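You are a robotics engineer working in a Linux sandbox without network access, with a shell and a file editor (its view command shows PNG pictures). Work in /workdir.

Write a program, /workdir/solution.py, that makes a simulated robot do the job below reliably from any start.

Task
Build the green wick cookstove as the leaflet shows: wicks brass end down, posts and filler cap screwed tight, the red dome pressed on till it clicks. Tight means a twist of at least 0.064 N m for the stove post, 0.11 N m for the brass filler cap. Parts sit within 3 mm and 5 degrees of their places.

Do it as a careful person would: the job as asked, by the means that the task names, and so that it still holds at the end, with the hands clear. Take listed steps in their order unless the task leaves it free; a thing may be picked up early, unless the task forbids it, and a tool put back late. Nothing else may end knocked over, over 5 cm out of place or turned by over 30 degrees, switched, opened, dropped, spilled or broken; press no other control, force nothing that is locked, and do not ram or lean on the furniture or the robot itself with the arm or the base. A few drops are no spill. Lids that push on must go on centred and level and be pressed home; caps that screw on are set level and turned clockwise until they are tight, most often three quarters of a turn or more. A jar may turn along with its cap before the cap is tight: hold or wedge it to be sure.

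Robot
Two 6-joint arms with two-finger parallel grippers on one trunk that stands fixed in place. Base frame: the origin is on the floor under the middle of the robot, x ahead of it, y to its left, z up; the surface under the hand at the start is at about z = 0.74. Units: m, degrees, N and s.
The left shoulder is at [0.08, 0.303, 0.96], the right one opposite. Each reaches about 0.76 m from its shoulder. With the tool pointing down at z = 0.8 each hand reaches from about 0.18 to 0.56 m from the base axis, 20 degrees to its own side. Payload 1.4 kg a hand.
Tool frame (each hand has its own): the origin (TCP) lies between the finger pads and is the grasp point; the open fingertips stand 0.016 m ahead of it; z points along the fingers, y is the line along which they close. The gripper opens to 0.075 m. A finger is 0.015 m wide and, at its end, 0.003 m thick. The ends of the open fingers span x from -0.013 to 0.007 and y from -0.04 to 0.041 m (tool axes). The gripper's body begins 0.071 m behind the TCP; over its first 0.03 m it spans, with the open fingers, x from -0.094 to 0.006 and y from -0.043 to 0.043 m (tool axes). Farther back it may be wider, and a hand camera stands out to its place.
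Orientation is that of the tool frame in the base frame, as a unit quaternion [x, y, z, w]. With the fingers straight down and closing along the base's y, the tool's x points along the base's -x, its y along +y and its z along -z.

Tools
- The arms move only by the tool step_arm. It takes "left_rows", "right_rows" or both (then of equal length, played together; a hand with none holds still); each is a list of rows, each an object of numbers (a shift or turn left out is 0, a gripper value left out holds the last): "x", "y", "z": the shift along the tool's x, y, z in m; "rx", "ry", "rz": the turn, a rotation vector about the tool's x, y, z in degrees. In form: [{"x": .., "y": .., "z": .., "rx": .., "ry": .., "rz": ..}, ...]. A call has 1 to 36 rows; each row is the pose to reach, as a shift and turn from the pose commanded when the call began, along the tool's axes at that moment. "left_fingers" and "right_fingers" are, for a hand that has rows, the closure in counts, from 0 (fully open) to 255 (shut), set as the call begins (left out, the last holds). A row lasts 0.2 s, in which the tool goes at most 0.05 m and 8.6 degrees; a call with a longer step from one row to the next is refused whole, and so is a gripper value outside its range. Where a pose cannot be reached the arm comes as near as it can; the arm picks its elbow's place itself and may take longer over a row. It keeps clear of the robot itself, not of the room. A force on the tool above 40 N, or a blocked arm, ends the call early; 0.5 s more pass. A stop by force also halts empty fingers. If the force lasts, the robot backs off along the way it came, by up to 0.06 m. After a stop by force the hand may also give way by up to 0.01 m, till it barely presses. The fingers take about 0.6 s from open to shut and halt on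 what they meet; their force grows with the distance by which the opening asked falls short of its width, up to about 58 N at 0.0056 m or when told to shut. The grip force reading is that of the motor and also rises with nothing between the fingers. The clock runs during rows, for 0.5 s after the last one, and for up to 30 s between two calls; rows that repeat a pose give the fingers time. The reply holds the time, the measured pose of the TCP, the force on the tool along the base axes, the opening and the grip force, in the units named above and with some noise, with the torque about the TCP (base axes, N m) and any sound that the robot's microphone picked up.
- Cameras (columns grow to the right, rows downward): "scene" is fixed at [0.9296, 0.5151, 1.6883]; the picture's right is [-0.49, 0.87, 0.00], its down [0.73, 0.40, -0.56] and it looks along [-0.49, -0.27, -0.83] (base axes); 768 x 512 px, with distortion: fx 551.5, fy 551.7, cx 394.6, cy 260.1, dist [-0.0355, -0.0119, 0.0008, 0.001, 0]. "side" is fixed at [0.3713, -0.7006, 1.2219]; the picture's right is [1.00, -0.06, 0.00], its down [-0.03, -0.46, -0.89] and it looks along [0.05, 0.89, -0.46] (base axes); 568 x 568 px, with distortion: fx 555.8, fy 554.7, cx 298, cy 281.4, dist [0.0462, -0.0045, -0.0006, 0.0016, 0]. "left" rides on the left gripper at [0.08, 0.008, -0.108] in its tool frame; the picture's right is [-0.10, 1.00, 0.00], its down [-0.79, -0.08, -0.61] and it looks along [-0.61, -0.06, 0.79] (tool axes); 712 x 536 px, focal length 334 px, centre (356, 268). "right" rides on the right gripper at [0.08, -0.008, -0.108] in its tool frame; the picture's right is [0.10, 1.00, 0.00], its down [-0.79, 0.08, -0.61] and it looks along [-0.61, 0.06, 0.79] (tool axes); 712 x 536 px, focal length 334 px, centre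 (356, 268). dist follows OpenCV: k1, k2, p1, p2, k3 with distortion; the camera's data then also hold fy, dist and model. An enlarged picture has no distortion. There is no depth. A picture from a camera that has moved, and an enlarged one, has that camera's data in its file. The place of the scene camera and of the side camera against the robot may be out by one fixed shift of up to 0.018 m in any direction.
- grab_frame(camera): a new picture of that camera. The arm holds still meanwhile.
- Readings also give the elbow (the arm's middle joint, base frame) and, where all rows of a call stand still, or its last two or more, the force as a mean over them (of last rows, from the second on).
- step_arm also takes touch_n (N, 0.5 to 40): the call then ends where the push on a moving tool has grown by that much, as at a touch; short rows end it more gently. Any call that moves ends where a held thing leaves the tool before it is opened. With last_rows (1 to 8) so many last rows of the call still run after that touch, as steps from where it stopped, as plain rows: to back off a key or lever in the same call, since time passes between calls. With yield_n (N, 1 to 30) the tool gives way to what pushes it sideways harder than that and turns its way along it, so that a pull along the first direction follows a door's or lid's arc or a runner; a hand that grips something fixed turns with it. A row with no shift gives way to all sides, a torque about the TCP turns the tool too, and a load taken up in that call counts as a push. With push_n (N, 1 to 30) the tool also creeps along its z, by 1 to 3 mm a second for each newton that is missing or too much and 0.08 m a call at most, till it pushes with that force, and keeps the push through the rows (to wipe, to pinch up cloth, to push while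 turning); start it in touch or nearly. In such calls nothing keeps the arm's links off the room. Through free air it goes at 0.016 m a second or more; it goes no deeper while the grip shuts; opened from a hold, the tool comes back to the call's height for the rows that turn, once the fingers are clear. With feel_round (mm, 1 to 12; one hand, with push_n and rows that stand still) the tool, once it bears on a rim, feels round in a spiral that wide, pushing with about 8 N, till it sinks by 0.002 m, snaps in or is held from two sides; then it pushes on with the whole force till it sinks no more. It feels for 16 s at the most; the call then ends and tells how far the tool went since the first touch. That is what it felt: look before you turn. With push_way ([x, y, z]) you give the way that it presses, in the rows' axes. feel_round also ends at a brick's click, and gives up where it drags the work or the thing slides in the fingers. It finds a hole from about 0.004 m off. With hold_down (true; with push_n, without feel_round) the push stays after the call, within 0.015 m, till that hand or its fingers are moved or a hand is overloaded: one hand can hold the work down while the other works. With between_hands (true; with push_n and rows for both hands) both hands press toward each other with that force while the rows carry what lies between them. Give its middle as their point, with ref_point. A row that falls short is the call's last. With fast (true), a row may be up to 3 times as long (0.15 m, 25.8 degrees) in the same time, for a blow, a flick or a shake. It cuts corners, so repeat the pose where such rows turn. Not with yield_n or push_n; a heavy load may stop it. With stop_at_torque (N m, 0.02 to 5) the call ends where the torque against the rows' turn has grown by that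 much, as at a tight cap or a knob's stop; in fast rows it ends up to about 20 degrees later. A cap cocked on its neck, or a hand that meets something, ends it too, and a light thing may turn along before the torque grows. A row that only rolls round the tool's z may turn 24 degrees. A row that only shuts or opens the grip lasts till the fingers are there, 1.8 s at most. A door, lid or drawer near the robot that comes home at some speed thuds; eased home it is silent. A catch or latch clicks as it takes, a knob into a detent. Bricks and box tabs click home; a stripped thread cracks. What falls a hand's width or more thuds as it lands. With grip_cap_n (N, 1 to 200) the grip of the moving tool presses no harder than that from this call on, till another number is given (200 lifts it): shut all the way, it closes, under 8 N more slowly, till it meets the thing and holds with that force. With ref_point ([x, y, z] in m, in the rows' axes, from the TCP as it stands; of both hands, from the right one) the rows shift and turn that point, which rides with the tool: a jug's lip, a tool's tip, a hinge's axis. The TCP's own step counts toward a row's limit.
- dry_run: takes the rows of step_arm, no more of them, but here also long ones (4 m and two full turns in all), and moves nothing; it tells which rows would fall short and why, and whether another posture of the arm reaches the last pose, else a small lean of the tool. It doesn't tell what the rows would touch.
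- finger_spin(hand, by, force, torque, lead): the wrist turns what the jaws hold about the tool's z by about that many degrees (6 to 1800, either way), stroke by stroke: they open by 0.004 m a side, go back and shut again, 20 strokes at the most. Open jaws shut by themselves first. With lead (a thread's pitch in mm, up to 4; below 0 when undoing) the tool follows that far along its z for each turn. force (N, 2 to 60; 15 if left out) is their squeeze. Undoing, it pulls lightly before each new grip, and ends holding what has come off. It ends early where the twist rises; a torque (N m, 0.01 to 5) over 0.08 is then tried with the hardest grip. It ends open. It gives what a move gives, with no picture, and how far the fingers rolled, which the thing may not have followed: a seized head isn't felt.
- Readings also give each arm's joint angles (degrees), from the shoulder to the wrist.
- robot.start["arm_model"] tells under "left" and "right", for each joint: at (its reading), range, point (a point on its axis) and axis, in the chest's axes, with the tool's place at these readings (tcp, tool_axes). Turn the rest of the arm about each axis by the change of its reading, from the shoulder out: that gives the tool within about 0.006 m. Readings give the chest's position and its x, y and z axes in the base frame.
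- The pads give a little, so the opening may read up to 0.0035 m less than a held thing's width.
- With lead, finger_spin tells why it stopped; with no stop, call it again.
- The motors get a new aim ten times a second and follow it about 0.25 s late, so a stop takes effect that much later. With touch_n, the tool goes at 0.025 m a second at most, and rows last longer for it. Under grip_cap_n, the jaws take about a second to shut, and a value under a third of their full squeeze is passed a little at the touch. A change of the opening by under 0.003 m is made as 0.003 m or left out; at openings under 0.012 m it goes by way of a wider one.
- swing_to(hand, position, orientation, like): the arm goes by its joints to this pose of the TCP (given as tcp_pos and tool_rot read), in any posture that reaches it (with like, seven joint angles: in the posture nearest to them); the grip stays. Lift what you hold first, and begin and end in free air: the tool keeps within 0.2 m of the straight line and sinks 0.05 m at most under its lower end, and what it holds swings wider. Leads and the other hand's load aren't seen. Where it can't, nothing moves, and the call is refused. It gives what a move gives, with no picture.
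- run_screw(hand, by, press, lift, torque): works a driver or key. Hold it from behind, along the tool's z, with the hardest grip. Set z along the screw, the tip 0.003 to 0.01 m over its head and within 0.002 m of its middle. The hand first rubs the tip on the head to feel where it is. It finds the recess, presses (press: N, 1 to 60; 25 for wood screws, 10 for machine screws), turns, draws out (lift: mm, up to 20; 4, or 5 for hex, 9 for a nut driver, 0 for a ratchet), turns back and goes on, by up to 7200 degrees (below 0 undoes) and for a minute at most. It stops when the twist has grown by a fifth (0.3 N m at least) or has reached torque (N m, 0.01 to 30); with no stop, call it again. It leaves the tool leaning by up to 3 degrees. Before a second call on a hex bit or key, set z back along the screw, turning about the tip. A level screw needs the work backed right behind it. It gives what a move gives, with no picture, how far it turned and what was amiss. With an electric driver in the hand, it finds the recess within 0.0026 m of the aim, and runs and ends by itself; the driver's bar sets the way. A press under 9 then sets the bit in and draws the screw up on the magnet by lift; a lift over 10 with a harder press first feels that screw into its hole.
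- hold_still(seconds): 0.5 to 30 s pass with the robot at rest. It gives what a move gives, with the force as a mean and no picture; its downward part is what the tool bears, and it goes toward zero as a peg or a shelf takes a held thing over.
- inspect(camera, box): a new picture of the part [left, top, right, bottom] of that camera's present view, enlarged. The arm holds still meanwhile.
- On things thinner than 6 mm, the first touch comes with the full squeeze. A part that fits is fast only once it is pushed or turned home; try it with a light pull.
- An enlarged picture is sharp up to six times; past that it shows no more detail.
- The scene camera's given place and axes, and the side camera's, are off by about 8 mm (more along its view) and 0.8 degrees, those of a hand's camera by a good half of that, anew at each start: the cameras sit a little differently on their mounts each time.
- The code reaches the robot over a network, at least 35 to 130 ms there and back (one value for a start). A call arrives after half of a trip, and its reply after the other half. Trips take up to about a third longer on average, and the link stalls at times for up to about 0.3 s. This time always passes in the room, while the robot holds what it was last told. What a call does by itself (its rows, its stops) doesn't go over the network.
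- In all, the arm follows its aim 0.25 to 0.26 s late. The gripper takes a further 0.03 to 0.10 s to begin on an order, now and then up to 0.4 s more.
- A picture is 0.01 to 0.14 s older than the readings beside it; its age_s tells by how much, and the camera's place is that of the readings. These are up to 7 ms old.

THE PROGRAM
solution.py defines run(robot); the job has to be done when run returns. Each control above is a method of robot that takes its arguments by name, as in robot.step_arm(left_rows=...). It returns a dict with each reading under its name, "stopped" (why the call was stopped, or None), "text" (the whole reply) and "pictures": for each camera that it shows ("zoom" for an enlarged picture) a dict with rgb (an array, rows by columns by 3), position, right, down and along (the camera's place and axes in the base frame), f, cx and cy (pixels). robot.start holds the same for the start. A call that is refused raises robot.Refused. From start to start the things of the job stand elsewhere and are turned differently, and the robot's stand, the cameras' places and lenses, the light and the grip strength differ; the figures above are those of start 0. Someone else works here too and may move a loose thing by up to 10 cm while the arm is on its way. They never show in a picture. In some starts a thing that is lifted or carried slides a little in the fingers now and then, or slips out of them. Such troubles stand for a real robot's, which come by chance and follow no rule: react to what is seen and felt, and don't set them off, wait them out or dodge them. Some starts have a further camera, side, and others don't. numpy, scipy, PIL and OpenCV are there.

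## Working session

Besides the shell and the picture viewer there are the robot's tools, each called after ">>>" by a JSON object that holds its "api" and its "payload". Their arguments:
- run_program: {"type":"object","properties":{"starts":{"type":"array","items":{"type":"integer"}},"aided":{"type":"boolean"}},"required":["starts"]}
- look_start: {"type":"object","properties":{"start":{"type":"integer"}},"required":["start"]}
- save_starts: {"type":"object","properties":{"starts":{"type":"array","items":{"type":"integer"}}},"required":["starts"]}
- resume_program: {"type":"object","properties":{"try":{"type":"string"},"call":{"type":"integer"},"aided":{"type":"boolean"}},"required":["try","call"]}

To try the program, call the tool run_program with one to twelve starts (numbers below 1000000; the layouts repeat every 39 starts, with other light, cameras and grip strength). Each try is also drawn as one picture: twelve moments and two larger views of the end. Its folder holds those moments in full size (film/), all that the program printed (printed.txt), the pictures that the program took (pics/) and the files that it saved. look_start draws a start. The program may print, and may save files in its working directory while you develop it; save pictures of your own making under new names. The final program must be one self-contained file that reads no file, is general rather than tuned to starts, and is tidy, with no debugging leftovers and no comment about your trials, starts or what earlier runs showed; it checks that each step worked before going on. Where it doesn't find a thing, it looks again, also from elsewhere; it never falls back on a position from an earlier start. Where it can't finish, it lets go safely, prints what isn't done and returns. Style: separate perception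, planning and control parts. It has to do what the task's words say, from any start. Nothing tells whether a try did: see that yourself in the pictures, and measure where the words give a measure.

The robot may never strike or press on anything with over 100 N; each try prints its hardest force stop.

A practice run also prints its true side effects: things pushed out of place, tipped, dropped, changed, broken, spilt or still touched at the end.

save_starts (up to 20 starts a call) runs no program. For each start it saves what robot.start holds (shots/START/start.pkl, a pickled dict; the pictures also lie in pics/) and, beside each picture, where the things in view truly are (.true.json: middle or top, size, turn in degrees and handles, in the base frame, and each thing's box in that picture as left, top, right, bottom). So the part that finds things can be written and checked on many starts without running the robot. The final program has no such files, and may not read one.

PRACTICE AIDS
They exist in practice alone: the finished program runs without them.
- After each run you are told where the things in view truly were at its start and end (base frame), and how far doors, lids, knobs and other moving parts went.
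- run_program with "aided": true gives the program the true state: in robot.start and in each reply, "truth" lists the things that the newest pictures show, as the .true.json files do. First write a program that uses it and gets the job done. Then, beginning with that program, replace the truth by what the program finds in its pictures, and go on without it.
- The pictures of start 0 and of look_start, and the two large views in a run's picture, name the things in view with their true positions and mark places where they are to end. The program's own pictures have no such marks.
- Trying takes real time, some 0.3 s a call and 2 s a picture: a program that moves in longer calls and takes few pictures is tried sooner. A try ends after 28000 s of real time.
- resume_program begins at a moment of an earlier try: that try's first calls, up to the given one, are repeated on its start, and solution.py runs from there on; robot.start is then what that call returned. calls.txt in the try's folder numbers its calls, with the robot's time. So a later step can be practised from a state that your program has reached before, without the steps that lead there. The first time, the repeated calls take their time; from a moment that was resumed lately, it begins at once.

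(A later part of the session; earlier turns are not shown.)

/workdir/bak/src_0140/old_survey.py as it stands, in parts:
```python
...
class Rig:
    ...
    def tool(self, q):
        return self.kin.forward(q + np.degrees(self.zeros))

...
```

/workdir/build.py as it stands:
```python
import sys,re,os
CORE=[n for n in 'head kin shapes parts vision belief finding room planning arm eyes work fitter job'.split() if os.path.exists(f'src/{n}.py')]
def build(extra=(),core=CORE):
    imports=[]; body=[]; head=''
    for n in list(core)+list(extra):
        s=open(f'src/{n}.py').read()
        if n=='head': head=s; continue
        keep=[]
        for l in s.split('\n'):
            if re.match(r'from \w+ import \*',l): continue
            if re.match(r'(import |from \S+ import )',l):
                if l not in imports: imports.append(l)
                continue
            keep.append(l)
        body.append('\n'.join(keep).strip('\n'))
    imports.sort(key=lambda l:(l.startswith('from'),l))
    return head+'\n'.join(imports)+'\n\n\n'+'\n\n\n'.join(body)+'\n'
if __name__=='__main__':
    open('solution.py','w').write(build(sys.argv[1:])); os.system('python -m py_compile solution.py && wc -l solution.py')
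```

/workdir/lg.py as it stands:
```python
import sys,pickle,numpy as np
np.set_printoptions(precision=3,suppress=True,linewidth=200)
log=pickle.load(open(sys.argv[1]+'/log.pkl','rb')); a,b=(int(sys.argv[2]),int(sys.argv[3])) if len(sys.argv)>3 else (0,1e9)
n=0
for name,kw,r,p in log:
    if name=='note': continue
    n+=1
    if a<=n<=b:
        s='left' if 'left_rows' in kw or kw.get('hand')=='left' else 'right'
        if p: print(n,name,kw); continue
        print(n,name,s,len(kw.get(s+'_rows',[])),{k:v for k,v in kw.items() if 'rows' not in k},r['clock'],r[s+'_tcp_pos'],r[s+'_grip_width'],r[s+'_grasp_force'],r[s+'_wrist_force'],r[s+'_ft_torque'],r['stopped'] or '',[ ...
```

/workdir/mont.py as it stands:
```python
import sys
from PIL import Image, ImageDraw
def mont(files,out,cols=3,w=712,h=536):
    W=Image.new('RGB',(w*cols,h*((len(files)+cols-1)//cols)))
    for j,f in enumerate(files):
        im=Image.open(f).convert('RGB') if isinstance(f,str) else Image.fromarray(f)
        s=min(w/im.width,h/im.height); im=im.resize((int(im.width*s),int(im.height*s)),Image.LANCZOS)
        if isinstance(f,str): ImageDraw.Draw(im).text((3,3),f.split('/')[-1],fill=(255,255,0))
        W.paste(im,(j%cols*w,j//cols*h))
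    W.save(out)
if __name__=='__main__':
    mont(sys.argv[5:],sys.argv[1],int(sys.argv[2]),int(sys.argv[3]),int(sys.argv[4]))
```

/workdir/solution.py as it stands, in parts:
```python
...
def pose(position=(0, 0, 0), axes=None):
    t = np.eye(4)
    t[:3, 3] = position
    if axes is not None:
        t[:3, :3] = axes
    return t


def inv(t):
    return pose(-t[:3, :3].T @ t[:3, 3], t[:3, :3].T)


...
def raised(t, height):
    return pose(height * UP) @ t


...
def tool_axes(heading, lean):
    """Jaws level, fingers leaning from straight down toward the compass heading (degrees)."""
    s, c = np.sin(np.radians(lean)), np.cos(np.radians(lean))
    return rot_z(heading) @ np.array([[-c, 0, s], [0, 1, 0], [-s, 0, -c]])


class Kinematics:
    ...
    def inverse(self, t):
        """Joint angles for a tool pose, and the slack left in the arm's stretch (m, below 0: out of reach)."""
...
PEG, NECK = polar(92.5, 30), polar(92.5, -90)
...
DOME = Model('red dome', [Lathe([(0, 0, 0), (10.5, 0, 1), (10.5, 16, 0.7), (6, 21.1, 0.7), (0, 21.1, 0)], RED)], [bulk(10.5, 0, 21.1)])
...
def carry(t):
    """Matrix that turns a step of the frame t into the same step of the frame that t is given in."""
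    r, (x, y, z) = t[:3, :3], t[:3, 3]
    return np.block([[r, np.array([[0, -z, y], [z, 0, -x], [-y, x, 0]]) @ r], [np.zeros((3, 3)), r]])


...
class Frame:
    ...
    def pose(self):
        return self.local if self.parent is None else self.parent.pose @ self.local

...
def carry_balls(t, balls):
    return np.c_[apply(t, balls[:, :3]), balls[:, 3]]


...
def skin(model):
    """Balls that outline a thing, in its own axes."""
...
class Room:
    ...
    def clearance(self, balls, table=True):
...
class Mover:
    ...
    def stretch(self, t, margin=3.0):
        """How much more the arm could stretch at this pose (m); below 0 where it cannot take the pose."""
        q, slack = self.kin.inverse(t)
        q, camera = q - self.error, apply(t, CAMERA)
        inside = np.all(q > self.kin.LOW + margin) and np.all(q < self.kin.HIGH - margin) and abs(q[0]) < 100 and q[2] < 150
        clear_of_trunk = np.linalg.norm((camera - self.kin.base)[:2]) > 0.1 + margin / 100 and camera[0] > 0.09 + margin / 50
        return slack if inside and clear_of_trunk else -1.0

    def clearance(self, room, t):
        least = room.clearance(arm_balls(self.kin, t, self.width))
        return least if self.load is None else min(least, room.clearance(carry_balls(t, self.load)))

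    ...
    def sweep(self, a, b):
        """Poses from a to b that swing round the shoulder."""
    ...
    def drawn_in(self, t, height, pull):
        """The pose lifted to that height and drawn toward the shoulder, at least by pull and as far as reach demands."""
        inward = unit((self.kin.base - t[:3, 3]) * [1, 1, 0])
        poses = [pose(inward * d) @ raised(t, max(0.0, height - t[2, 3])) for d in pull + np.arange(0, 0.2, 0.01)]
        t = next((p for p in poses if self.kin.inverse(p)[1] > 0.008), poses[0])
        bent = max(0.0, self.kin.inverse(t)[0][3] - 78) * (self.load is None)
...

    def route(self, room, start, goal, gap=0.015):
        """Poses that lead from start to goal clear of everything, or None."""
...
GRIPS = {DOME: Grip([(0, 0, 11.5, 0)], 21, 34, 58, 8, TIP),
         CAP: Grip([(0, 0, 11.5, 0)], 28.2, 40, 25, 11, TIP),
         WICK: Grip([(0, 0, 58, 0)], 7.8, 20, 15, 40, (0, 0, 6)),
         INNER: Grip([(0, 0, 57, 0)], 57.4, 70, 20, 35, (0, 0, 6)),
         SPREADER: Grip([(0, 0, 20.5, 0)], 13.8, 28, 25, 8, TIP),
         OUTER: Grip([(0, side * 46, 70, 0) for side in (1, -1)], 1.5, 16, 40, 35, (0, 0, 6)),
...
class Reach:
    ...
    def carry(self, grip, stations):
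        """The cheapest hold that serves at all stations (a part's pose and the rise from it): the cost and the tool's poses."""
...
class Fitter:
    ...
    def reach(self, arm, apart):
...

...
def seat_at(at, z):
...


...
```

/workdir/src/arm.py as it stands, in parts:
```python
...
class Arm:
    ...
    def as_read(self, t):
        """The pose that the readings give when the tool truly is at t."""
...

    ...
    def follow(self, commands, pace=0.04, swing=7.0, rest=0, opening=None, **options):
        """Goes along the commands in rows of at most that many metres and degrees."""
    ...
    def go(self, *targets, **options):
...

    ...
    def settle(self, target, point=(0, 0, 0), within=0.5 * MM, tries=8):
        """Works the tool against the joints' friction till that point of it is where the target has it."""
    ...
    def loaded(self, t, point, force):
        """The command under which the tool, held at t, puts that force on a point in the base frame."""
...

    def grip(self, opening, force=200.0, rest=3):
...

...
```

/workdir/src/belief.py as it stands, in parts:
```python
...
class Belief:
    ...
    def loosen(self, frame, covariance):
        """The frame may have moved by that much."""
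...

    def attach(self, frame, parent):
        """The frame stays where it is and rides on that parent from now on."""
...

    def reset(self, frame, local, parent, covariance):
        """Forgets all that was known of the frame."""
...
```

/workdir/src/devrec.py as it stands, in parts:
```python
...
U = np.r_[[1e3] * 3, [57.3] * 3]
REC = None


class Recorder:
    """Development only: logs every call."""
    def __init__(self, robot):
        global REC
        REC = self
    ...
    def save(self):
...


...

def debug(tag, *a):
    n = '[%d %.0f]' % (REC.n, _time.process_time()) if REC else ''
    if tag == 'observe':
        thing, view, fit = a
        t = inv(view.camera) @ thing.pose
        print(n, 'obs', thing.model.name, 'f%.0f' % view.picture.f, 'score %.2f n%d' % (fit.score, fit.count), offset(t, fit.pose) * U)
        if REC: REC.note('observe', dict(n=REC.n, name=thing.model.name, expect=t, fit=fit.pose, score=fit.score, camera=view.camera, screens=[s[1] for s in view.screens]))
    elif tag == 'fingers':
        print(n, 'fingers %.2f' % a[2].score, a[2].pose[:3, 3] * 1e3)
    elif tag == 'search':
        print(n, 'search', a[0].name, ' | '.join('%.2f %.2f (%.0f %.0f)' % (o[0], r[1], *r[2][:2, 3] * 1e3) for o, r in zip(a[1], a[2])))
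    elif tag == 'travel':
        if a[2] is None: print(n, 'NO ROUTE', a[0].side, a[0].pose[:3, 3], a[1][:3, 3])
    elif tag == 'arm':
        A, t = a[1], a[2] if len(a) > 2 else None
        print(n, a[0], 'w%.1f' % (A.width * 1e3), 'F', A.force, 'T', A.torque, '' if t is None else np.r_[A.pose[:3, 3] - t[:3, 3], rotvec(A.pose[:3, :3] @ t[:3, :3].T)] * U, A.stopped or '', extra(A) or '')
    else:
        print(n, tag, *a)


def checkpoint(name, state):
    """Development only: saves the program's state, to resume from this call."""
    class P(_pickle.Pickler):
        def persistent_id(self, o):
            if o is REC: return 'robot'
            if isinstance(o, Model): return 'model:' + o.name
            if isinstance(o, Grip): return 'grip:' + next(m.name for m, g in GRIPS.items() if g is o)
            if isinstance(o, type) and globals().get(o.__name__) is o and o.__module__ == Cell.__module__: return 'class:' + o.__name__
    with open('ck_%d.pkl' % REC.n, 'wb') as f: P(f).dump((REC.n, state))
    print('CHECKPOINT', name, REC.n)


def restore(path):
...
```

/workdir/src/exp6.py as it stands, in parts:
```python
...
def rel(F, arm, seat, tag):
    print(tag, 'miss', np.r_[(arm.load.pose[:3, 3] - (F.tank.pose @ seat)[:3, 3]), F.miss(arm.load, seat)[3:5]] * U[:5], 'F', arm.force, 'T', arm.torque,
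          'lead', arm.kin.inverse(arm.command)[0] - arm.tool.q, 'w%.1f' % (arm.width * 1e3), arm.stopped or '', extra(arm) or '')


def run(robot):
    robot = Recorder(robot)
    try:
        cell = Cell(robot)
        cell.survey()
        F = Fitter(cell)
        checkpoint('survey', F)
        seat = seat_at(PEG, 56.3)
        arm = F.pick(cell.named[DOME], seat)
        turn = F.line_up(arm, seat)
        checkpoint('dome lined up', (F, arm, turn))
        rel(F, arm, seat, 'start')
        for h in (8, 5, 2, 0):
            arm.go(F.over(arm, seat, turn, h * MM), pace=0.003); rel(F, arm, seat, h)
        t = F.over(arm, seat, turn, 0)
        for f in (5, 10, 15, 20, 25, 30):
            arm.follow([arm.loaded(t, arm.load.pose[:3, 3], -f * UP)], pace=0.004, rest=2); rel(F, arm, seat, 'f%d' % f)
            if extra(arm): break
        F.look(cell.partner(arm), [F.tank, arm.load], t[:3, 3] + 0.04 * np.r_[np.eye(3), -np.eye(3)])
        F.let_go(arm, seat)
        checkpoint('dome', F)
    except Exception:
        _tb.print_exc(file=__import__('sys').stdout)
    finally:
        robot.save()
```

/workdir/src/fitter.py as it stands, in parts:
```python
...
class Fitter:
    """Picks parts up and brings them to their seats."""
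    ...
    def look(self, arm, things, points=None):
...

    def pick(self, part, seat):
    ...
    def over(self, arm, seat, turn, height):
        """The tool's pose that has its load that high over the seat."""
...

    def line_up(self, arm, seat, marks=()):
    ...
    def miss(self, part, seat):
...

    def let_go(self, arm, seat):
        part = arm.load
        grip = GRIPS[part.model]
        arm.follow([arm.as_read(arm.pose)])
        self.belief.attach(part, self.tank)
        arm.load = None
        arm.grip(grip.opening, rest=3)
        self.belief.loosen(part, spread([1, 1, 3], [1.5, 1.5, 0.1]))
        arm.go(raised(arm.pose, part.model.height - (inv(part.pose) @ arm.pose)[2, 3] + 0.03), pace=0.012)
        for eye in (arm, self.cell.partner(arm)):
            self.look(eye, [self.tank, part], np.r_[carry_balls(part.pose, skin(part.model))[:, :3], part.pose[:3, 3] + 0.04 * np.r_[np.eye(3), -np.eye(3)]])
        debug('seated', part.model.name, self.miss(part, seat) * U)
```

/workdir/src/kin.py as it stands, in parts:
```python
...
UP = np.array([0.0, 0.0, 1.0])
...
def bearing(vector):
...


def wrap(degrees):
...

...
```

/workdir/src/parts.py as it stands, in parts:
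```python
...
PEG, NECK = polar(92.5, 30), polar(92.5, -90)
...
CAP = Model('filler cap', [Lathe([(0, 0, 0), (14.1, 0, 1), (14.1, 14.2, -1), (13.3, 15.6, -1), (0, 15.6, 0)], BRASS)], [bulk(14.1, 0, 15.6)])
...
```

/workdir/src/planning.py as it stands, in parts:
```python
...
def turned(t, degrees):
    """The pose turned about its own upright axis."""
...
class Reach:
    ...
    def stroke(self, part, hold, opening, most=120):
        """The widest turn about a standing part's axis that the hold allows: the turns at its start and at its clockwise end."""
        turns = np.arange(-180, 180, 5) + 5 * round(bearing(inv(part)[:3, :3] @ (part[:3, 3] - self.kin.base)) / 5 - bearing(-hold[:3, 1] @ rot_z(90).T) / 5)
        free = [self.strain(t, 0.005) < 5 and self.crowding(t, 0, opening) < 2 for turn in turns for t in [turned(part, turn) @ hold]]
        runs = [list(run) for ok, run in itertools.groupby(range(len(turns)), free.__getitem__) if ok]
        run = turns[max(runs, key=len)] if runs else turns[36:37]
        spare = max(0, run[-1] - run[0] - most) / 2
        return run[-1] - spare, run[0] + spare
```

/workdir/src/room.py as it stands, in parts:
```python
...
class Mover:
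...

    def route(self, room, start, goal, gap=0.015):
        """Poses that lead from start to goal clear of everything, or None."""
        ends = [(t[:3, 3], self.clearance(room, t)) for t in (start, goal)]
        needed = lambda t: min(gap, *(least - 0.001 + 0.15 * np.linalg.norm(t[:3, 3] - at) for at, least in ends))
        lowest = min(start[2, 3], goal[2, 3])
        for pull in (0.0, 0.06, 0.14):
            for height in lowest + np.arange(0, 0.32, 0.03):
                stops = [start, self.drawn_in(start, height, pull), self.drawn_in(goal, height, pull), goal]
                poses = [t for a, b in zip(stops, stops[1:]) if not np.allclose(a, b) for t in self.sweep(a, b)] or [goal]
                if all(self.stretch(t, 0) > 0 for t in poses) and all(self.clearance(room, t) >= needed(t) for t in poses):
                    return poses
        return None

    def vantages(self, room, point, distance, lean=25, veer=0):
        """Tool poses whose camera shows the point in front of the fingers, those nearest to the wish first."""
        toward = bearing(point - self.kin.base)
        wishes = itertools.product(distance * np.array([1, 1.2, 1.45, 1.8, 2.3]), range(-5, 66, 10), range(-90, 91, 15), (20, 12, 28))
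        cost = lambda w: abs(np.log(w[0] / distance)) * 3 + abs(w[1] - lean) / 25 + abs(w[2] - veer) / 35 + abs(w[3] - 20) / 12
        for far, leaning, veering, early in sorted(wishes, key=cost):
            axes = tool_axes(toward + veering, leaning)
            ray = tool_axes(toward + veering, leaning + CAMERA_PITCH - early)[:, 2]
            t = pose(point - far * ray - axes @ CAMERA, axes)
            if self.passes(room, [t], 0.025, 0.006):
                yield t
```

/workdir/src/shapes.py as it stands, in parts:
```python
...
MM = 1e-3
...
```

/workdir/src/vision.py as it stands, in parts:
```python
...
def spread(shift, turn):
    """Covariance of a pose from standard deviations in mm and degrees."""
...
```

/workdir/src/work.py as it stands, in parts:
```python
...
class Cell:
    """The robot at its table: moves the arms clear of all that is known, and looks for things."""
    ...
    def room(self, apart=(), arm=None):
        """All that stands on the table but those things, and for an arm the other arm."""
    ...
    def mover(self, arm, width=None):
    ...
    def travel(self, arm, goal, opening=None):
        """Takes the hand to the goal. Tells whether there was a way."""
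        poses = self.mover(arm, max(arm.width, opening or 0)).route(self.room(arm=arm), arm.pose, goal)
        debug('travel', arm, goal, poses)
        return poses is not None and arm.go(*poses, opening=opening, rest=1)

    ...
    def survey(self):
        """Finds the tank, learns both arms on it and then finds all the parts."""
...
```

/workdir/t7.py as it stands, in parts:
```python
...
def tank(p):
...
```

```bash
cd /workdir; python - <<'EOF'
s=open('src/devrec.py').read()
s=s.replace("REC = None\n","REC = None\n_DEV = open('dev.txt', 'w')\n\n\ndef dev(*a):\n    print(*a, file=_DEV, flush=True)\n")
a=s.index('def debug'); b=s.index('def checkpoint')
s=s[:a]+s[a:b].replace('print(','dev(')+s[b:]
s=s.replace("        if a[2] is None: dev(n, 'NO ROUTE', a[0].side, a[0].pose[:3, 3], a[1][:3, 3])","""        if a[2] is None:
            dev(n, 'NO ROUTE', a[0].side, a[0].pose[:3, 3], a[1][:3, 3])
            if REC: checkpoint('noroute', (a[3], a[0], a[1]), 'nr_')""")
s=s.replace("def checkpoint(name, state):","def checkpoint(name, state, stem='ck_'):").replace("open('ck_%d.pkl' % REC.n","open(stem + '%d.pkl' % REC.n").replace("    print('CHECKPOINT', name, REC.n)","    dev('CHECKPOINT', name, REC.n)")
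open('src/devrec.py','w').write(s)
s=open('src/work.py').read()
s=s.replace("debug('travel', arm, goal, poses)","debug('travel', arm, goal, poses, self)")
open('src/work.py','w').write(s)
EOF
python build.py devrec exp6; cat > t20.py <<'EOF'
from solution import *
F=restore('runs/011_start0/ck_28.pkl'); cell=F.cell; L,R=cell.arms
part=cell.named[DOME]; seat=seat_at(PEG,56.3); g=GRIPS[DOME]
cost,(a,b)=F.reach(L,[part]).carry(g,[(part.pose,.03),(F.tank.pose@seat,.028)])
load=carry_balls(inv(a)@part.pose,skin(DOME)); m=L.mover(.02,load); room=cell.room([part]); a=raised(a,.03); b=raised(b,.028)
print(m.stretch(a),m.stretch(b),m.clearance(room,a),m.clearance(room,b))
for h in (.85,.9,.95,1.0):
    st=[a,m.drawn_in(a,h,0),m.drawn_in(b,h,0),b]; P=[t for u,v in zip(st,st[1:]) if not np.allclose(u,v) for t in m.sweep(u,v)]
    print(h,np.array([m.stretch(t,0) for t in P])*1e3,'\n  ',np.array([m.clearance(room,t) for t in P])*1e3)
print(m.route(room,a,b) is None)
R.tool.q=R.kin.inverse(pose([0.27,-0.56,1.06],tool_axes(-45,30)))[0]
print(m.route(cell.room([part],L),a,b) is None, m.clearance(cell.room([part],L),a))
EOF
python t20.py; python lg.py runs/011_start0 29 38
```

```text
1565 solution.py
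0.2424617377497203 0.017985095344013657 0.030000000000000027 0.01777865181897918
0.85 [237.22 230.72 223.04 209.11 195.02 180.77 166.39 151.88 137.25 122.52 107.68  92.75  77.74  62.64  47.46  32.2   16.87  17.99] 
   [49.66 50.   50.   50.   50.   50.   50.   40.89 34.47 32.92 28.19 17.48  9.77  6.12  6.76 11.21 18.14 17.78]
0.9 [237.66 231.79 224.89 217.05 208.34 198.83 185.57 172.05 158.31 144.35 130.2  115.88 101.39  86.74  71.96  57.04  41.99  26.83  11.55  14.37  16.52  17.99] 
   [48.16 50.   50.   50.   50.   50.   50.   50.   50.   50.   50.   50.   50.   46.21 40.99 38.77 38.12 38.08 38.95 23.07 15.12 17.78]
0.95 [237.16 230.56 222.77 213.87 203.96 193.13 181.47 169.06 157.17 144.97 132.49 119.75 106.76  93.54  80.11  66.48  52.66  38.67  24.51  10.19  13.12  15.4   17.03  18.01  18.33  17.99] 
   [49.87 50.   50.   50.   50.   50.   50.   50.   50.   50.   50.   50.   50.   50.   50.   50.   50.   50.   50.   50.   50.   50.   35.9  20.26 13.52 17.78]
1.0 [237.42 231.19 223.86 215.51 206.22 196.07 185.14 173.5  161.23 148.39 135.03 125.12 114.91 104.4   93.62  82.58  71.29  59.77  48.03  36.07  23.91  11.57  14.98  17.73  19.81  21.22  21.94  21.98  21.33  20.    17.99] 
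   [49.   50.   50.   50.   50.   50.   50.   50.   50.   50.   50.   50.   50.   50.   50.   50.   50.   50.   50.   50.   50.   50.   50.   50.   50.   50.   50.   34.87 18.64 11.97 17.78]
False
False 0.030000000000000027
29 step_arm right 20 {} 69.1 [0.2742, -0.56, 1.063] 0.0752 0.0 [-0.6, -0.9, -0.8] [-0.03, 0.01, -0.02]  
30 step_arm left 17 {'left_fingers': 85} 73.1 [0.3039, 0.0419, 0.8054] 0.05 0.1 [0.3, 0.6, 0.9] [0.01, -0.02, -0.02]  
31 inspect {'camera': 'left', 'box': [279, 93, 421, 201]}
32 step_arm left 2 {} 74.2 [0.3041, 0.0398, 0.7777] 0.05 0.0 [0.3, 0.4, 1.2] [0.0, 0.0, -0.01]  
33 inspect {'camera': 'left', 'box': [284, 141, 426, 248]}
34 step_arm left 3 {'left_fingers': 139} 75.5 [0.3035, 0.0397, 0.7752] 0.034 0.1 [0.2, -0.1, 1.0] [0.02, 0.05, -0.03]  
35 step_arm left 3 {} 76.7 [0.3034, 0.0396, 0.7593] 0.034 0.1 [0.0, -0.1, 0.8] [0.0, 0.03, 0.01]  
36 step_arm left 6 {'grip_cap_n': 58, 'left_fingers': 255} 78.7 [0.3034, 0.0391, 0.7586] 0.0196 58.3 [-0.4, 1.0, -0.2] [0.0, 0.03, -0.01]  
37 step_arm left 4 {} 80.0 [0.3037, 0.0395, 0.7868] 0.0196 57.9 [-0.4, 0.4, -0.7] [0.0, -0.02, -0.02]  
38 inspect {'camera': 'left', 'box': [286, 180, 428, 287]}
```

```bash
cd /workdir; python - <<'EOF'
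s=open('src/room.py').read()
a=s.index("    def route("); b=s.index("    def vantages(")
s=s[:a]+'''    def column(self, t, height):
        """The highest pose within reach straight above t, up to that height."""
        rises = itertools.takewhile(lambda h: self.stretch(raised(t, h)) > 0.004, np.arange(0.005, height - t[2, 3], 0.005))
        return raised(t, max(rises, default=0.0))

    def route(self, room, start, goal):
        """Poses that lead from start to goal clear of everything, or None."""
        ends = [(t[:3, 3], self.clearance(room, t)) for t in (start, goal)]
        for gap, pull in itertools.product((0.015, 0.006), (0.0, 0.06, 0.14)):
            needed = lambda t: min(gap, *(least - 0.001 + 0.1 * np.linalg.norm(t[:3, 3] - at) for at, least in ends))
            for height in min(start[2, 3], goal[2, 3]) + np.arange(0, 0.32, 0.03):
                stops = [start, self.column(start, height), self.drawn_in(start, height, pull),
                         self.drawn_in(goal, height, pull), self.column(goal, height), goal]
                poses = [t for a, b in zip(stops, stops[1:]) if not np.allclose(a, b) for t in self.sweep(a, b)] or [goal]
                if all(self.stretch(t, 0) > 0 for t in poses) and all(self.clearance(room, t) >= needed(t) for t in poses):
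                    return poses
        return None

'''+s[b:]
open('src/room.py','w').write(s)
s=open('src/exp6.py').read()
s=s.replace("""        cell = Cell(robot)
        cell.survey()
        F = Fitter(cell)
        checkpoint('survey', F)
""","""        F = restore('/workdir/runs/011_start0/ck_28.pkl'); cell = F.cell
""")
open('src/exp6.py','w').write(s)
EOF
python build.py devrec exp6
```

```text
1567 solution.py
```

>>> {"api": "resume_program", "payload": {"try": "011_start0", "call": 28, "aided": true}}

```text
start 0: the program ran to its end; ended at 95 s after 44 calls; force stops 0; side effects: none; picture: runs/012_start0/film.png
truly, at the start (base frame, m): green stove tank middle [0.509, 0.112, 0.792], turned -79.0 degrees; stove wick middle [0.33, 0.43, 0.783], turned -95.0 degrees; stove wick middle [0.327, 0.395, 0.783], turned -95.0 degrees; stove wick middle [0.324, 0.359, 0.783], turned -95.0 degrees; stove wick middle [0.32, 0.323, 0.783], turned -95.0 degrees; stove wick middle [0.37, 0.427, 0.783], turned -95.0 degrees; stove wick middle [0.367, 0.391, 0.783], turned -95.0 degrees; stove wick middle [0.364, 0.355, 0.783], turned -95.0 degrees; stove wick middle [0.36, 0.319, 0.783], turned -95.0 degrees; inner burner sleeve middle [0.35, 0.645, 0.772], turned -65.0 degrees; outer burner sleeve middle [0.496, 0.637, 0.78], turned 54.0 degrees; green heat shield middle [0.583, 0.427, 0.787], turned -147.0 degrees; flame spreader middle [0.315, 0.193, 0.754], turned -15.0 degrees; black pot ring middle [0.633, -0.182, 0.752], turned -89.0 degrees; stove post middle [0.316, -0.103, 0.826], turned -85.0 degrees; stove post middle [0.32, -0.147, 0.826], turned -85.0 degrees
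truly, at the end (base frame, m): green stove tank middle [0.509, 0.112, 0.792], turned -79.0 degrees; stove wick middle [0.33, 0.43, 0.783], turned -95.0 degrees; stove wick middle [0.327, 0.395, 0.783], turned -95.0 degrees; stove wick middle [0.324, 0.359, 0.783], turned -95.0 degrees; stove wick middle [0.32, 0.323, 0.783], turned -95.0 degrees; stove wick middle [0.37, 0.427, 0.783], turned -95.0 degrees; stove wick middle [0.367, 0.391, 0.783], turned -95.0 degrees; stove wick middle [0.364, 0.355, 0.783], turned -95.0 degrees; stove wick middle [0.36, 0.319, 0.783], turned -95.0 degrees; inner burner sleeve middle [0.35, 0.645, 0.772], turned -65.0 degrees; outer burner sleeve middle [0.496, 0.637, 0.78], turned 54.0 degrees; green heat shield middle [0.583, 0.427, 0.787], turned -147.0 degrees; flame spreader middle [0.315, 0.193, 0.754], turned -15.0 degrees; black pot ring middle [0.633, -0.182, 0.752], turned -89.0 degrees; stove post middle [0.316, -0.103, 0.826], turned -85.0 degrees; stove post middle [0.32, -0.147, 0.826], turned -85.0 degrees
start miss [ 0.04  0.78 10.26 -0.03 -0.08] F [ 2.9 -1.2  0.1] T [ 0.02 -0.01 -0.02] lead [-0.09  0.09 -0.66  0.37  0.2  -0.13] w19.6  
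8 miss [-0.39  0.98  8.34  0.07  0.04] F [ 1.1 -0.9  0.1] T [0.01 0.02 0.01] lead [-0.07  0.19 -0.27 -0.01  0.01  0.14] w19.6  
5 miss [-0.09  0.72  4.69 -0.02 -0.15] F [ 1.2 -0.8 -0.1] T [-0.03  0.    0.  ] lead [-0.05  0.37 -0.82  0.57  0.01  0.13] w19.6  
2 miss [-0.3   0.67  3.2  -0.1  -0.12] F [ 0.9 -0.7  1.2] T [ 0.01  0.02 -0.02] lead [-0.08  0.49 -0.72  0.35  0.12  0.15] w19.6  
0 miss [-0.45  0.16 -0.21  0.02 -0.07] F [-0.4  0.2  3.7] T [0.04 0.03 0.02] lead [ 0.01  0.24 -0.52  0.32 -0.02  0.07] w19.6  
f5 miss [-0.32  0.57 -1.73  0.15  0.2 ] F [-0.3  0.   7.5] T [ 0.03  0.01 -0.01] lead [-0.03  0.37  0.7   0.36  0.3   0.12] w19.6  
f10 miss [-1.21  0.43 -3.51  0.14  0.19] F [-2.  -0.3 14.1] T [0.02 0.02 0.  ] lead [0.02 1.23 0.38 1.52 0.61 0.18] w19.6  
f15 miss [-1.75  1.01 -6.18  0.12  0.13] F [-3.2  1.9 20.8] T [0.08 0.08 0.01] lead [ 0.01  2.19 -0.39  3.12  0.79 -0.13] w19.6  ['heard: snap']
```

```bash
cd /workdir; cat runs/012_start0/dev.txt | tail -28; ls runs/012_start0/pics/*.png | tail -9; python mont.py v/a.png 4 480 362 $(ls runs/012_start0/pics/*.png | tail -8); tail -2 runs/012_start0/calls.txt
```

```text
[28 1] plan red dome left 1.15 [(28, -50), (28, -49)]
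[31 1] obs red dome f1672 score 0.77 n258 [ 1.7  -1.42 -0.98 -0.11  0.03  0.  ]
[33 1] obs red dome f1672 score 0.75 n286 [-0.13 -0.39 -0.37  0.02  0.15  0.  ]
[36 1] at grip w34.0 F [ 0.2 -0.7  0.8] T [ 0.07  0.03 -0.01] [ 0.34  0.03 -0.25 -0.14 -0.29 -0.01]  
[37 1] gripped w19.6 F [ 0.6 -1.  -0.1] T [ 0.01 -0.03 -0.02] [ 0.34  0.33 -0.45 -0.17 -0.25  0.18]  
[39 1] obs red dome f1672 score 0.80 n202 [ 0.1   0.59  0.26 -0.17  0.08  0.  ]
[39 1] held [-0.28  0.23  0.62 -0.03  0.36 -0.18]
[42 1] obs tank f334 score 0.71 n325 [ 3.31  0.78  0.77  0.17 -0.06 -0.07]
[42 1] obs red dome f334 score 0.68 n29 [ 0.29 -2.27  0.85 -0.03 -0.16  0.08]
[43 2] obs tank f772 score 0.78 n928 [ 1.5   0.77 -0.84 -0.09  0.01 -0.26]
[43 2] obs red dome f772 score 0.95 n17 [ 0.21 -0.76 -0.31 -0.04  0.04 -0.33]
[43 2] doubt [0.14 0.12 0.12 0.11 0.1  3.01]
[50 2] obs tank f1245 score 0.45 n274 [ 1.27 -0.05  0.48  0.17 -0.19 -0.29]
[50 2] obs red dome f1245 score 0.61 n72 [ 0.23 -0.27 -0.29  0.07 -0.07  0.  ]
[51 2] obs tank f1672 score 0.68 n266 [-0.09  0.31 -0.06  0.08 -0.01 -0.09]
[51 2] obs red dome f1672 score 0.90 n31 [ 0.11  1.06 -0.69 -0.04 -0.05  0.11]
[51 2] doubt [0.4  0.3  0.3  0.11 0.1  3.01]
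CHECKPOINT dome lined up 59
[67 2] obs tank f1672 score 0.74 n198 [-0.01  0.71 -0.31  0.09 -0.03 -0.02]
[67 2] obs red dome f1672 score 0.00 n0 [ 0.19 -0.25 -0.03 -0.   -0.02 -0.04]
[71 2] obs tank f1091 score 0.50 n297 [ 1.47 -0.15  1.06  0.18 -0.17 -0.26]
[71 2] obs red dome f1091 score 0.00 n0 [-0.14 -1.73  1.36 -0.11 -0.17 -0.16]
[72 3] obs tank f1672 score 0.62 n214 [-0.26 -0.07  0.1   0.05 -0.03  0.23]
[72 3] obs red dome f1672 score 0.76 n73 [ 2.71  1.07 -0.    0.05 -0.35  0.14]
[72 3] seated red dome [ 1.56  0.92 -2.1  -0.42 -0.5  -0.  ]
CHECKPOINT dome 72
runs/012_start0/pics/042_zoom.png
runs/012_start0/pics/049_zoom.png
runs/012_start0/pics/053_left.png
runs/012_start0/pics/054_zoom.png
runs/012_start0/pics/062_zoom.png
runs/012_start0/pics/063_zoom.png
runs/012_start0/pics/082_zoom.png
runs/012_start0/pics/086_zoom.png
runs/012_start0/pics/087_zoom.png
71 94.4 s inspect
72 94.7 s inspect
```

View /workdir/v/a.png

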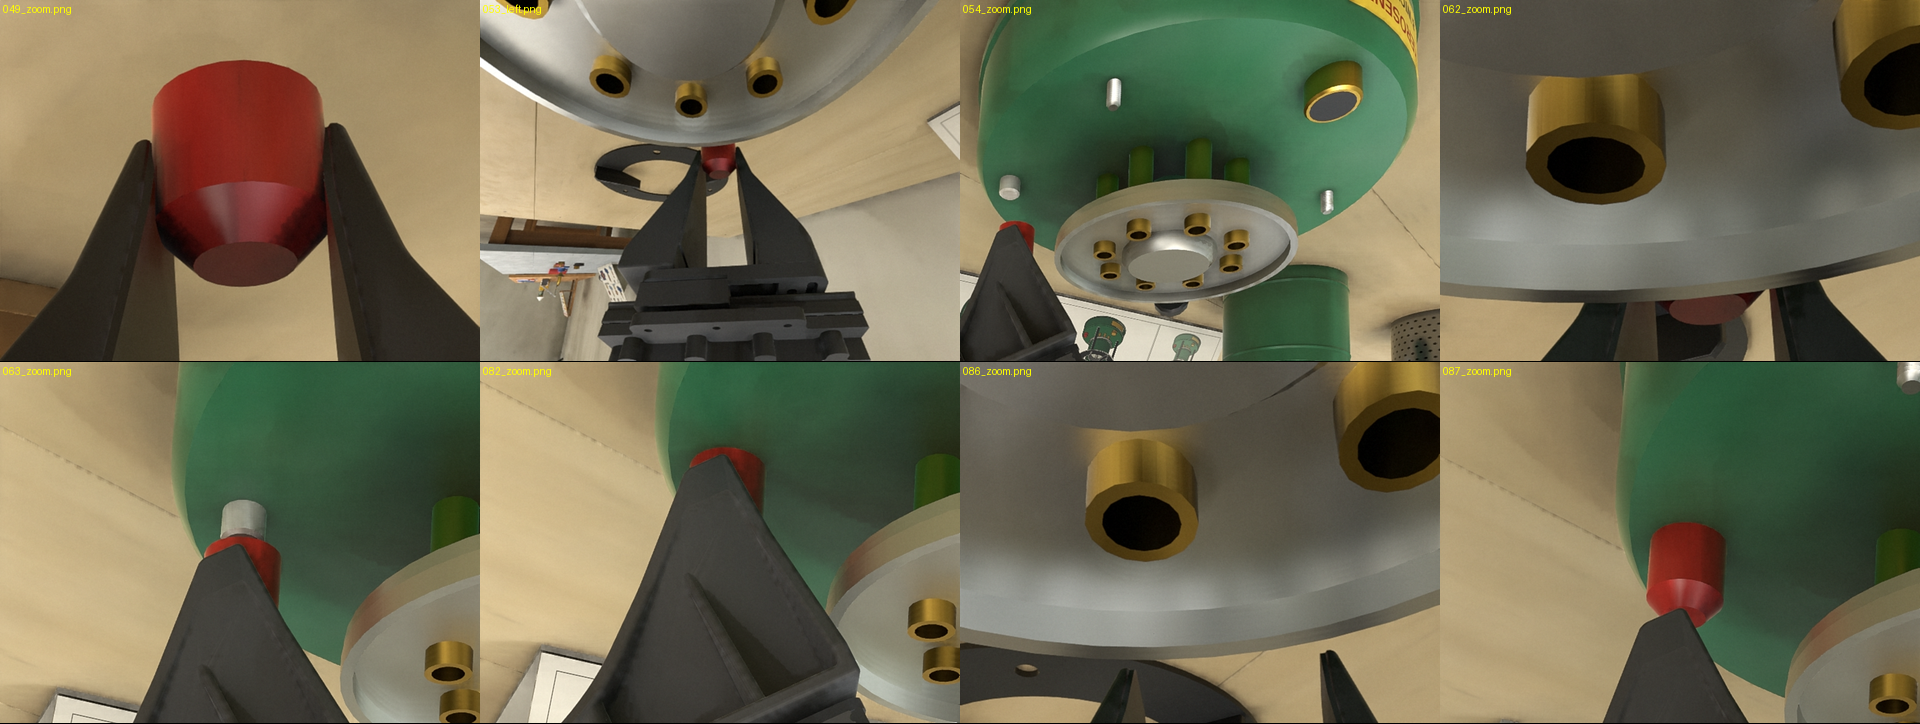

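```bash
cd /workdir
python - <<'EOF'
s=open('src/fitter.py').read()
s=s.replace("""        self.belief.attach(part, self.tank)
        arm.load = None
        arm.grip(grip.opening, rest=3)
        self.belief.loosen(part, spread([1, 1, 3], [1.5, 1.5, 0.1]))
""","""        self.belief.reset(part, turned(seat, bearing((inv(self.tank.pose @ seat) @ part.pose)[:3, 0])), self.tank, spread([1, 1, 3], [1.5, 1.5, 1]))
        arm.load = None
        arm.grip(grip.opening, rest=3)
""")
open('src/fitter.py','w').write(s)
s=open('src/planning.py').read()
a=s.index("        turns = np.arange(-180, 180, 5)"); b=s.index("        free = [")
s=s[:a]+"        turns = np.arange(-180, 180, 5) + wrap(bearing(part[:3, 3] - self.kin.base) + 90 - bearing((part @ hold)[:3, 1]))\n"+s[b:]
open('src/planning.py','w').write(s)
s=open('src/exp6.py').read()
open('src/exp0.py','w').write(s[:s.index('def run(')].replace("print(tag","dev(tag")+'''
def truth(*keys):
    return [(t['name'], t['centre'], t['yaw'], t['tilt']) for t in REC.truth if any(k in t['name'] for k in keys)]


def run(robot):
    robot = Recorder(robot)
    try:
        test(robot)
    except Exception:
        _tb.print_exc(file=__import__('sys').stdout)
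    finally:
        robot.save()
''')
EOF
cat > src/exp7.py <<'EOF'
def test(robot):
    F = restore('/workdir/runs/012_start0/ck_72.pkl'); cell = F.cell
    seat = seat_at(NECK, 56.3); part = cell.named[CAP]
    arm = F.pick(part, seat)
    turn = F.line_up(arm, seat)
    checkpoint('cap lined up', (F, arm, turn))
    rel(F, arm, seat, 'start')
    for h in (10, 7, 4, 1, -2):
        arm.go(F.over(arm, seat, turn, h * MM), pace=0.003); rel(F, arm, seat, h)
    partner = cell.partner(arm)
    near = (F.tank.pose @ seat)[:3, 3] + 0.025 * np.r_[np.eye(3), -np.eye(3)]
    F.look(arm, [F.tank, part], near)
    h = F.miss(part, seat)[2]
    a, b = F.reach(arm, [part]).stroke(raised(F.tank.pose @ seat, h), inv(part.local), GRIPS[CAP].opening)
    dev('stroke', turn, a, b)
    total = 0
    for k in range(7):
        for t in np.arange(turn - 10, b - 1, -15):
            arm.follow([arm.loaded(F.over(arm, seat, t, h), part.pose[:3, 3], -3 * UP)])
            total += 15
            rel(F, arm, seat, 'turn %d' % total)
            if abs(arm.torque[2]) > 0.3: break
        tight = abs(arm.torque[2]) > 0.3
        arm.follow([arm.as_read(arm.pose)]); h = F.miss(part, seat)[2]
        F.look(arm, [F.tank, part], near); dev(truth('cap', 'tank'))
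        if tight: break
        arm.grip(GRIPS[CAP].opening)
        arm.go(*[F.over(arm, seat, x, h) for x in np.linspace(t, a, 12)])
        arm.settle(F.over(arm, seat, a, h), within=0.8 * MM)
        arm.grip(0, 25, 5); turn = a
    F.let_go(arm, seat); dev(truth('cap', 'tank'))
    checkpoint('cap', F)
EOF
python build.py devrec exp0 exp7
```

```text
1591 solution.py
```

>>> {"api": "resume_program", "payload": {"try": "012_start0", "call": 72, "aided": true}}

```text
start 0: the program ran to its end; ended at 217 s after 112 calls; force stops 0; side effects: none; picture: runs/013_start0/film.png
truly, at the start (base frame, m): green stove tank middle [0.509, 0.112, 0.792], turned -79.0 degrees; stove wick middle [0.33, 0.43, 0.783], turned -95.0 degrees; stove wick middle [0.327, 0.395, 0.783], turned -95.0 degrees; stove wick middle [0.324, 0.359, 0.783], turned -95.0 degrees; stove wick middle [0.32, 0.323, 0.783], turned -95.0 degrees; stove wick middle [0.37, 0.427, 0.783], turned -95.0 degrees; stove wick middle [0.367, 0.391, 0.783], turned -95.0 degrees; stove wick middle [0.364, 0.355, 0.783], turned -95.0 degrees; stove wick middle [0.36, 0.319, 0.783], turned -95.0 degrees; inner burner sleeve middle [0.35, 0.645, 0.772], turned -65.0 degrees; outer burner sleeve middle [0.496, 0.637, 0.78], turned 54.0 degrees; green heat shield middle [0.583, 0.427, 0.787], turned -147.0 degrees; flame spreader middle [0.315, 0.193, 0.754], turned -15.0 degrees; black pot ring middle [0.633, -0.182, 0.752], turned -89.0 degrees; stove post middle [0.316, -0.103, 0.826], turned -85.0 degrees; stove post middle [0.32, -0.147, 0.826], turned -85.0 degrees
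truly, at the end (base frame, m): green stove tank middle [0.51, 0.113, 0.792], turned -78.0 degrees; stove wick middle [0.33, 0.43, 0.783], turned -95.0 degrees; stove wick middle [0.327, 0.395, 0.783], turned -95.0 degrees; stove wick middle [0.324, 0.359, 0.783], turned -95.0 degrees; stove wick middle [0.32, 0.323, 0.783], turned -95.0 degrees; stove wick middle [0.37, 0.427, 0.783], turned -95.0 degrees; stove wick middle [0.367, 0.391, 0.783], turned -95.0 degrees; stove wick middle [0.364, 0.355, 0.783], turned -95.0 degrees; stove wick middle [0.36, 0.319, 0.783], turned -95.0 degrees; inner burner sleeve middle [0.35, 0.645, 0.772], turned -65.0 degrees; outer burner sleeve middle [0.496, 0.637, 0.78], turned 54.0 degrees; green heat shield middle [0.583, 0.427, 0.787], turned -147.0 degrees; flame spreader middle [0.315, 0.193, 0.754], turned -15.0 degrees; black pot ring middle [0.633, -0.182, 0.752], turned -89.0 degrees; stove post middle [0.316, -0.103, 0.826], turned -85.0 degrees; stove post middle [0.32, -0.147, 0.826], turned -85.0 degrees
```

```bash
cd /workdir; cut -c1-210 runs/013_start0/dev.txt
```

```text
[72 1] plan filler cap right 0.82 [(20, 60), (20, 20)]
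[75 1] obs filler cap f1672 score 0.79 n184 [-1.86  1.84  0.98 -0.1  -0.27 -0.08]
[77 1] obs filler cap f1672 score 0.77 n208 [-1.94  0.72  1.23 -0.21  0.    0.05]
[80 1] at grip w40.0 F [0.  0.  0.4] T [-0.01  0.04  0.02] [ 0.23  0.19 -0.11  0.02 -0.36 -0.02]  
[81 1] gripped w27.2 F [-0.8 -0.7  0.8] T [0.01 0.02 0.  ] [ 0.27  0.12 -0.9  -0.02 -0.23 -0.07]  
[83 1] obs filler cap f1672 score 0.88 n138 [ 0.24  0.17 -0.86  0.85 -0.26  0.  ]
[83 1] held [-0.18 -0.05  0.15  0.79 -0.08  0.07]
[86 1] obs tank f549 score 0.75 n510 [-2.5  -2.37 -0.27  0.04  0.06  0.15]
[86 1] obs filler cap f549 score 0.88 n47 [-3.14  0.25 -0.51  0.08  0.08  0.12]
[87 1] obs tank f811 score 0.67 n740 [-1.23 -0.73 -0.8  -0.1   0.12  0.14]
[87 1] obs filler cap f811 score 0.78 n33 [-0.79 -0.5  -0.31 -0.03  0.16  0.06]
[87 1] doubt [0.15 0.14 0.15 0.13 0.14 3.01]
[94 2] obs tank f1424 score 0.61 n21 [ 0.16 -0.92  0.81 -0.11  0.    0.07]
[94 2] obs filler cap f1424 score 0.77 n121 [ 0.04 -0.1   0.21 -0.05 -0.13 -0.01]
[95 2] obs tank f1657 score 0.59 n220 [-0.03  0.13  0.13  0.11  0.04  0.06]
[95 2] obs filler cap f1657 score 0.76 n56 [ 0.21  0.12 -0.36 -0.04 -0.09 -0.01]
[95 2] doubt [0.12 0.1  0.12 0.11 0.11 3.01]
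CHECKPOINT cap lined up 99
start miss [-0.09 -0.04 14.44  0.04 -0.11] F [0.  1.6 0. ] T [ 0.01 -0.04  0.01] lead [-0.1   0.06 -0.46  0.44 -0.19  0.28] w27.2  
10 miss [-1.03  0.07 10.24  0.04 -0.11] F [2.  2.9 1.7] T [-0.04  0.01  0.01] lead [-0.12  0.32 -0.57  0.31  0.08 -0.1 ] w27.2  
7 miss [-0.67  0.23  8.25 -0.06 -0.11] F [ 0.2  1.3 -0.3] T [ 0.06 -0.03  0.02] lead [-0.11  0.07  0.15 -0.26  0.08 -0.12] w27.2  
4 miss [-1.07  0.4   4.25  0.16  0.01] F [1.3 2.3 0.2] T [-0.02  0.    0.  ] lead [-0.11  0.41 -0.75  0.5  -0.02 -0.02] w27.2  
1 miss [-0.99  0.44  2.46  0.05 -0.08] F [-2.5 -2.5  2.1] T [ 0.02 -0.03 -0.01] lead [-0.14  0.27 -0.2  -0.02  0.09  0.01] w27.2  
-2 miss [-1.05  0.18  1.97 -0.15 -0.07] F [-0.1 -1.   5.5] T [ 0.02  0.03 -0.02] lead [-0.13  0.16  0.62 -0.93  0.08 -0.  ] w27.2  
[105 2] obs tank f1672 score 0.00 n0 [0. 0. 0. 0. 0. 0.]
[105 2] obs filler cap f1672 score 0.78 n140 [ 0.11  0.13 -0.07  0.31 -0.16 -0.  ]
stroke 39.99999999999997 51.22334885952475 11.223348859524748
turn 15 miss [-1.35  0.11  1.72  0.01  0.24] F [0.5 0.3 7.5] T [-0.08  0.02  0.09] lead [-0.01  0.82 -0.73  0.83 -0.31 -0.69] w27.2  
turn 30 miss [-1.91  0.62  1.65 -0.35  0.15] F [-2.7 -4.1  3.3] T [ 0.19 -0.02  0.04] lead [-0.08  0.33  0.21  0.08 -0.27 -0.67] w27.2  
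[109 2] obs tank f1612 score 0.00 n0 [0. 0. 0. 0. 0. 0.]
[109 2] obs filler cap f1612 score 0.78 n136 [ 0.15  0.15  0.01  0.43 -0.48 -0.  ]
[('green stove tank', [0.509, 0.112, 0.792], -78.0, 0)]
turn 45 miss [-1.21  0.83  2.06 -0.06  0.19] F [-3.2 -3.3  3.9] T [ 0.14 -0.04  0.04] lead [-0.08  0.33  0.25  0.16 -0.2  -0.27] w27.2  
turn 60 miss [-1.71  1.04  2.23 -0.29  0.28] F [2.8 1.5 6.9] T [0.04 0.14 0.02] lead [-0.08  0.16  0.64 -0.2  -0.35 -0.43] w27.2  
turn 75 miss [-1.65  0.83  1.83 -0.33  0.34] F [-1.8 -2.3  4. ] T [ 0.11 -0.01  0.07] lead [-0.02  0.4   0.06  0.25 -0.45 -0.59] w27.2  
[119 2] obs tank f1598 score 0.00 n0 [0. 0. 0. 0. 0. 0.]
[119 2] obs filler cap f1598 score 0.75 n141 [-0.12 -0.08 -0.88  0.34 -0.08 -0.01]
[('green stove tank', [0.509, 0.112, 0.792], -78.0, 0)]
turn 90 miss [0.8  1.14 3.72 0.38 0.18] F [-0.7 -0.9  6.9] T [-0.12 -0.01  0.06] lead [ 0.07  0.56  0.01  0.66 -0.31 -0.54] w26.8  
turn 105 miss [-0.34  1.28  3.69 -0.05  0.28] F [-1.4 -3.5  5.6] T [ 0.13 -0.06  0.04] lead [-0.    0.21  0.72 -0.04 -0.35 -0.63] w26.8  
turn 120 miss [-0.34  0.67  3.77 -0.12  0.13] F [-1.8 -3.7  3.7] T [ 0.09 -0.03  0.04] lead [-0.01  0.22  0.71 -0.17 -0.13 -0.42] w26.8  
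[135 2] obs tank f1596 score 0.85 n9 [-0.54 -1.62 -1.49 -0.23 -0.03  0.06]
[135 2] obs filler cap f1596 score 0.10 n140 [-1.11 -1.1  -1.46 -0.23  0.08  0.09]
[('green stove tank', [0.509, 0.112, 0.792], -78.0, 0)]
turn 135 miss [0.25 0.43 3.86 0.12 0.21] F [2.2 3.  5.7] T [-0.16 -0.03  0.06] lead [ 0.09  0.39 -0.02  0.61 -0.36 -0.67] w27.2  
turn 150 miss [-1.29  1.56  3.25 -0.07  0.38] F [-2.5 -3.4  2.5] T [ 0.03 -0.01  0.03] lead [-0.06  0.27  0.1   0.45 -0.37 -0.3 ] w27.2  
turn 165 miss [-1.27  1.17  3.14 -0.24  0.43] F [-2.1 -2.6  2.1] T [ 0.   -0.03  0.04] lead [ 0.    0.4  -0.17  0.58 -0.47 -0.46] w27.2  
[144 2] obs tank f1606 score 0.00 n0 [0. 0. 0. 0. 0. 0.]
[144 2] obs filler cap f1606 score 0.77 n141 [ 0.06  0.1  -0.99  0.34 -0.34 -0.02]
[('green stove tank', [0.509, 0.112, 0.792], -78.0, 0)]
turn 180 miss [-1.51  0.55  1.66 -0.41  0.47] F [-2.7 -2.6  0.3] T [-0.04 -0.13  0.04] lead [ 0.01 -0.21  0.87 -0.28 -0.52 -0.44] w27.2  
turn 195 miss [-1.96  0.88  1.76 -0.52  0.52] F [0.2 2.7 4.7] T [-0.08  0.01  0.04] lead [ 0.01 -0.13  0.74 -0.2  -0.64 -0.41] w27.2  
turn 210 miss [-2.23  1.26  1.68 -0.52  0.58] F [0.9 2.8 4.8] T [-0.04  0.08  0.04] lead [ 0.01  0.21  0.05  0.3  -0.71 -0.3 ] w27.2  
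[153 2] obs tank f1606 score 0.00 n0 [0. 0. 0. 0. 0. 0.]
[153 2] obs filler cap f1606 score 0.83 n128 [ 0.64  1.14  0.74  0.45 -0.41 -0.02]
[('green stove tank', [0.509, 0.112, 0.792], -78.0, 0)]
turn 225 miss [-1.08  0.22  0.51 -0.34  0.28] F [-2.1 -1.6  4.8] T [-0.17 -0.01  0.03] lead [ 0.01 -0.01  0.76 -0.25 -0.42 -0.72] w27.2  
turn 240 miss [-1.87  0.96  0.44 -0.39  0.28] F [-1.8 -2.5  3. ] T [0.   0.03 0.05] lead [-0.08  0.02  0.68 -0.2  -0.39 -0.51] w27.2  
turn 255 miss [-1.98  1.12  0.59 -0.44  0.29] F [1.2 1.2 7.3] T [0.05 0.06 0.06] lead [-0.07  0.08  0.6  -0.15 -0.44 -0.41] w27.2  
[163 2] obs tank f1596 score 0.00 n0 [0. 0. 0. 0. 0. 0.]
[163 2] obs filler cap f1596 score 0.81 n127 [ 0.56  1.01  0.79  0.4  -0.3  -0.01]
[('green stove tank', [0.509, 0.112, 0.792], -78.0, 0)]
turn 270 miss [-1.77  0.59  0.12  0.    0.12] F [-2.1 -2.9  2.4] T [ 0.08 -0.08  0.02] lead [-0.14  0.62 -0.44  0.61 -0.13 -0.25] w27.2  
turn 285 miss [-2.07  0.7  -0.33 -0.4   0.28] F [-3.6 -3.9  3.4] T [ 0.12 -0.07  0.07] lead [-0.08  0.13  0.44 -0.07 -0.4  -0.49] w27.2  
turn 300 miss [-2.4   1.06  0.24 -0.48  0.43] F [1.4 1.6 5.3] T [-0.01  0.09  0.06] lead [-0.04  0.35  0.13  0.12 -0.61 -0.62] w27.2  
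[174 2] obs tank f1606 score 0.00 n0 [0. 0. 0. 0. 0. 0.]
[174 2] obs filler cap f1606 score 0.83 n124 [ 0.75  1.34  1.21  0.46 -0.33 -0.01]
[('green stove tank', [0.509, 0.113, 0.792], -78.0, 0)]
[183 3] obs tank f1207 score 0.76 n13 [-2.71  1.95  2.92  0.47  0.31  0.12]
[183 3] obs filler cap f1207 score 0.75 n146 [ 0.38  2.25  2.29 -0.05  0.23  0.11]
[184 3] obs tank f1662 score 0.54 n121 [-0.34  0.53  0.19 -0.06  0.05  0.18]
[184 3] obs filler cap f1662 score 0.75 n70 [ 0.77  0.49  1.96  0.55 -0.39  0.04]
[184 3] seated filler cap [ 0.06  0.05  2.25 -0.15  0.14  0.  ]
[('green stove tank', [0.51, 0.113, 0.792], -78.0, 0)]
CHECKPOINT cap 184
```

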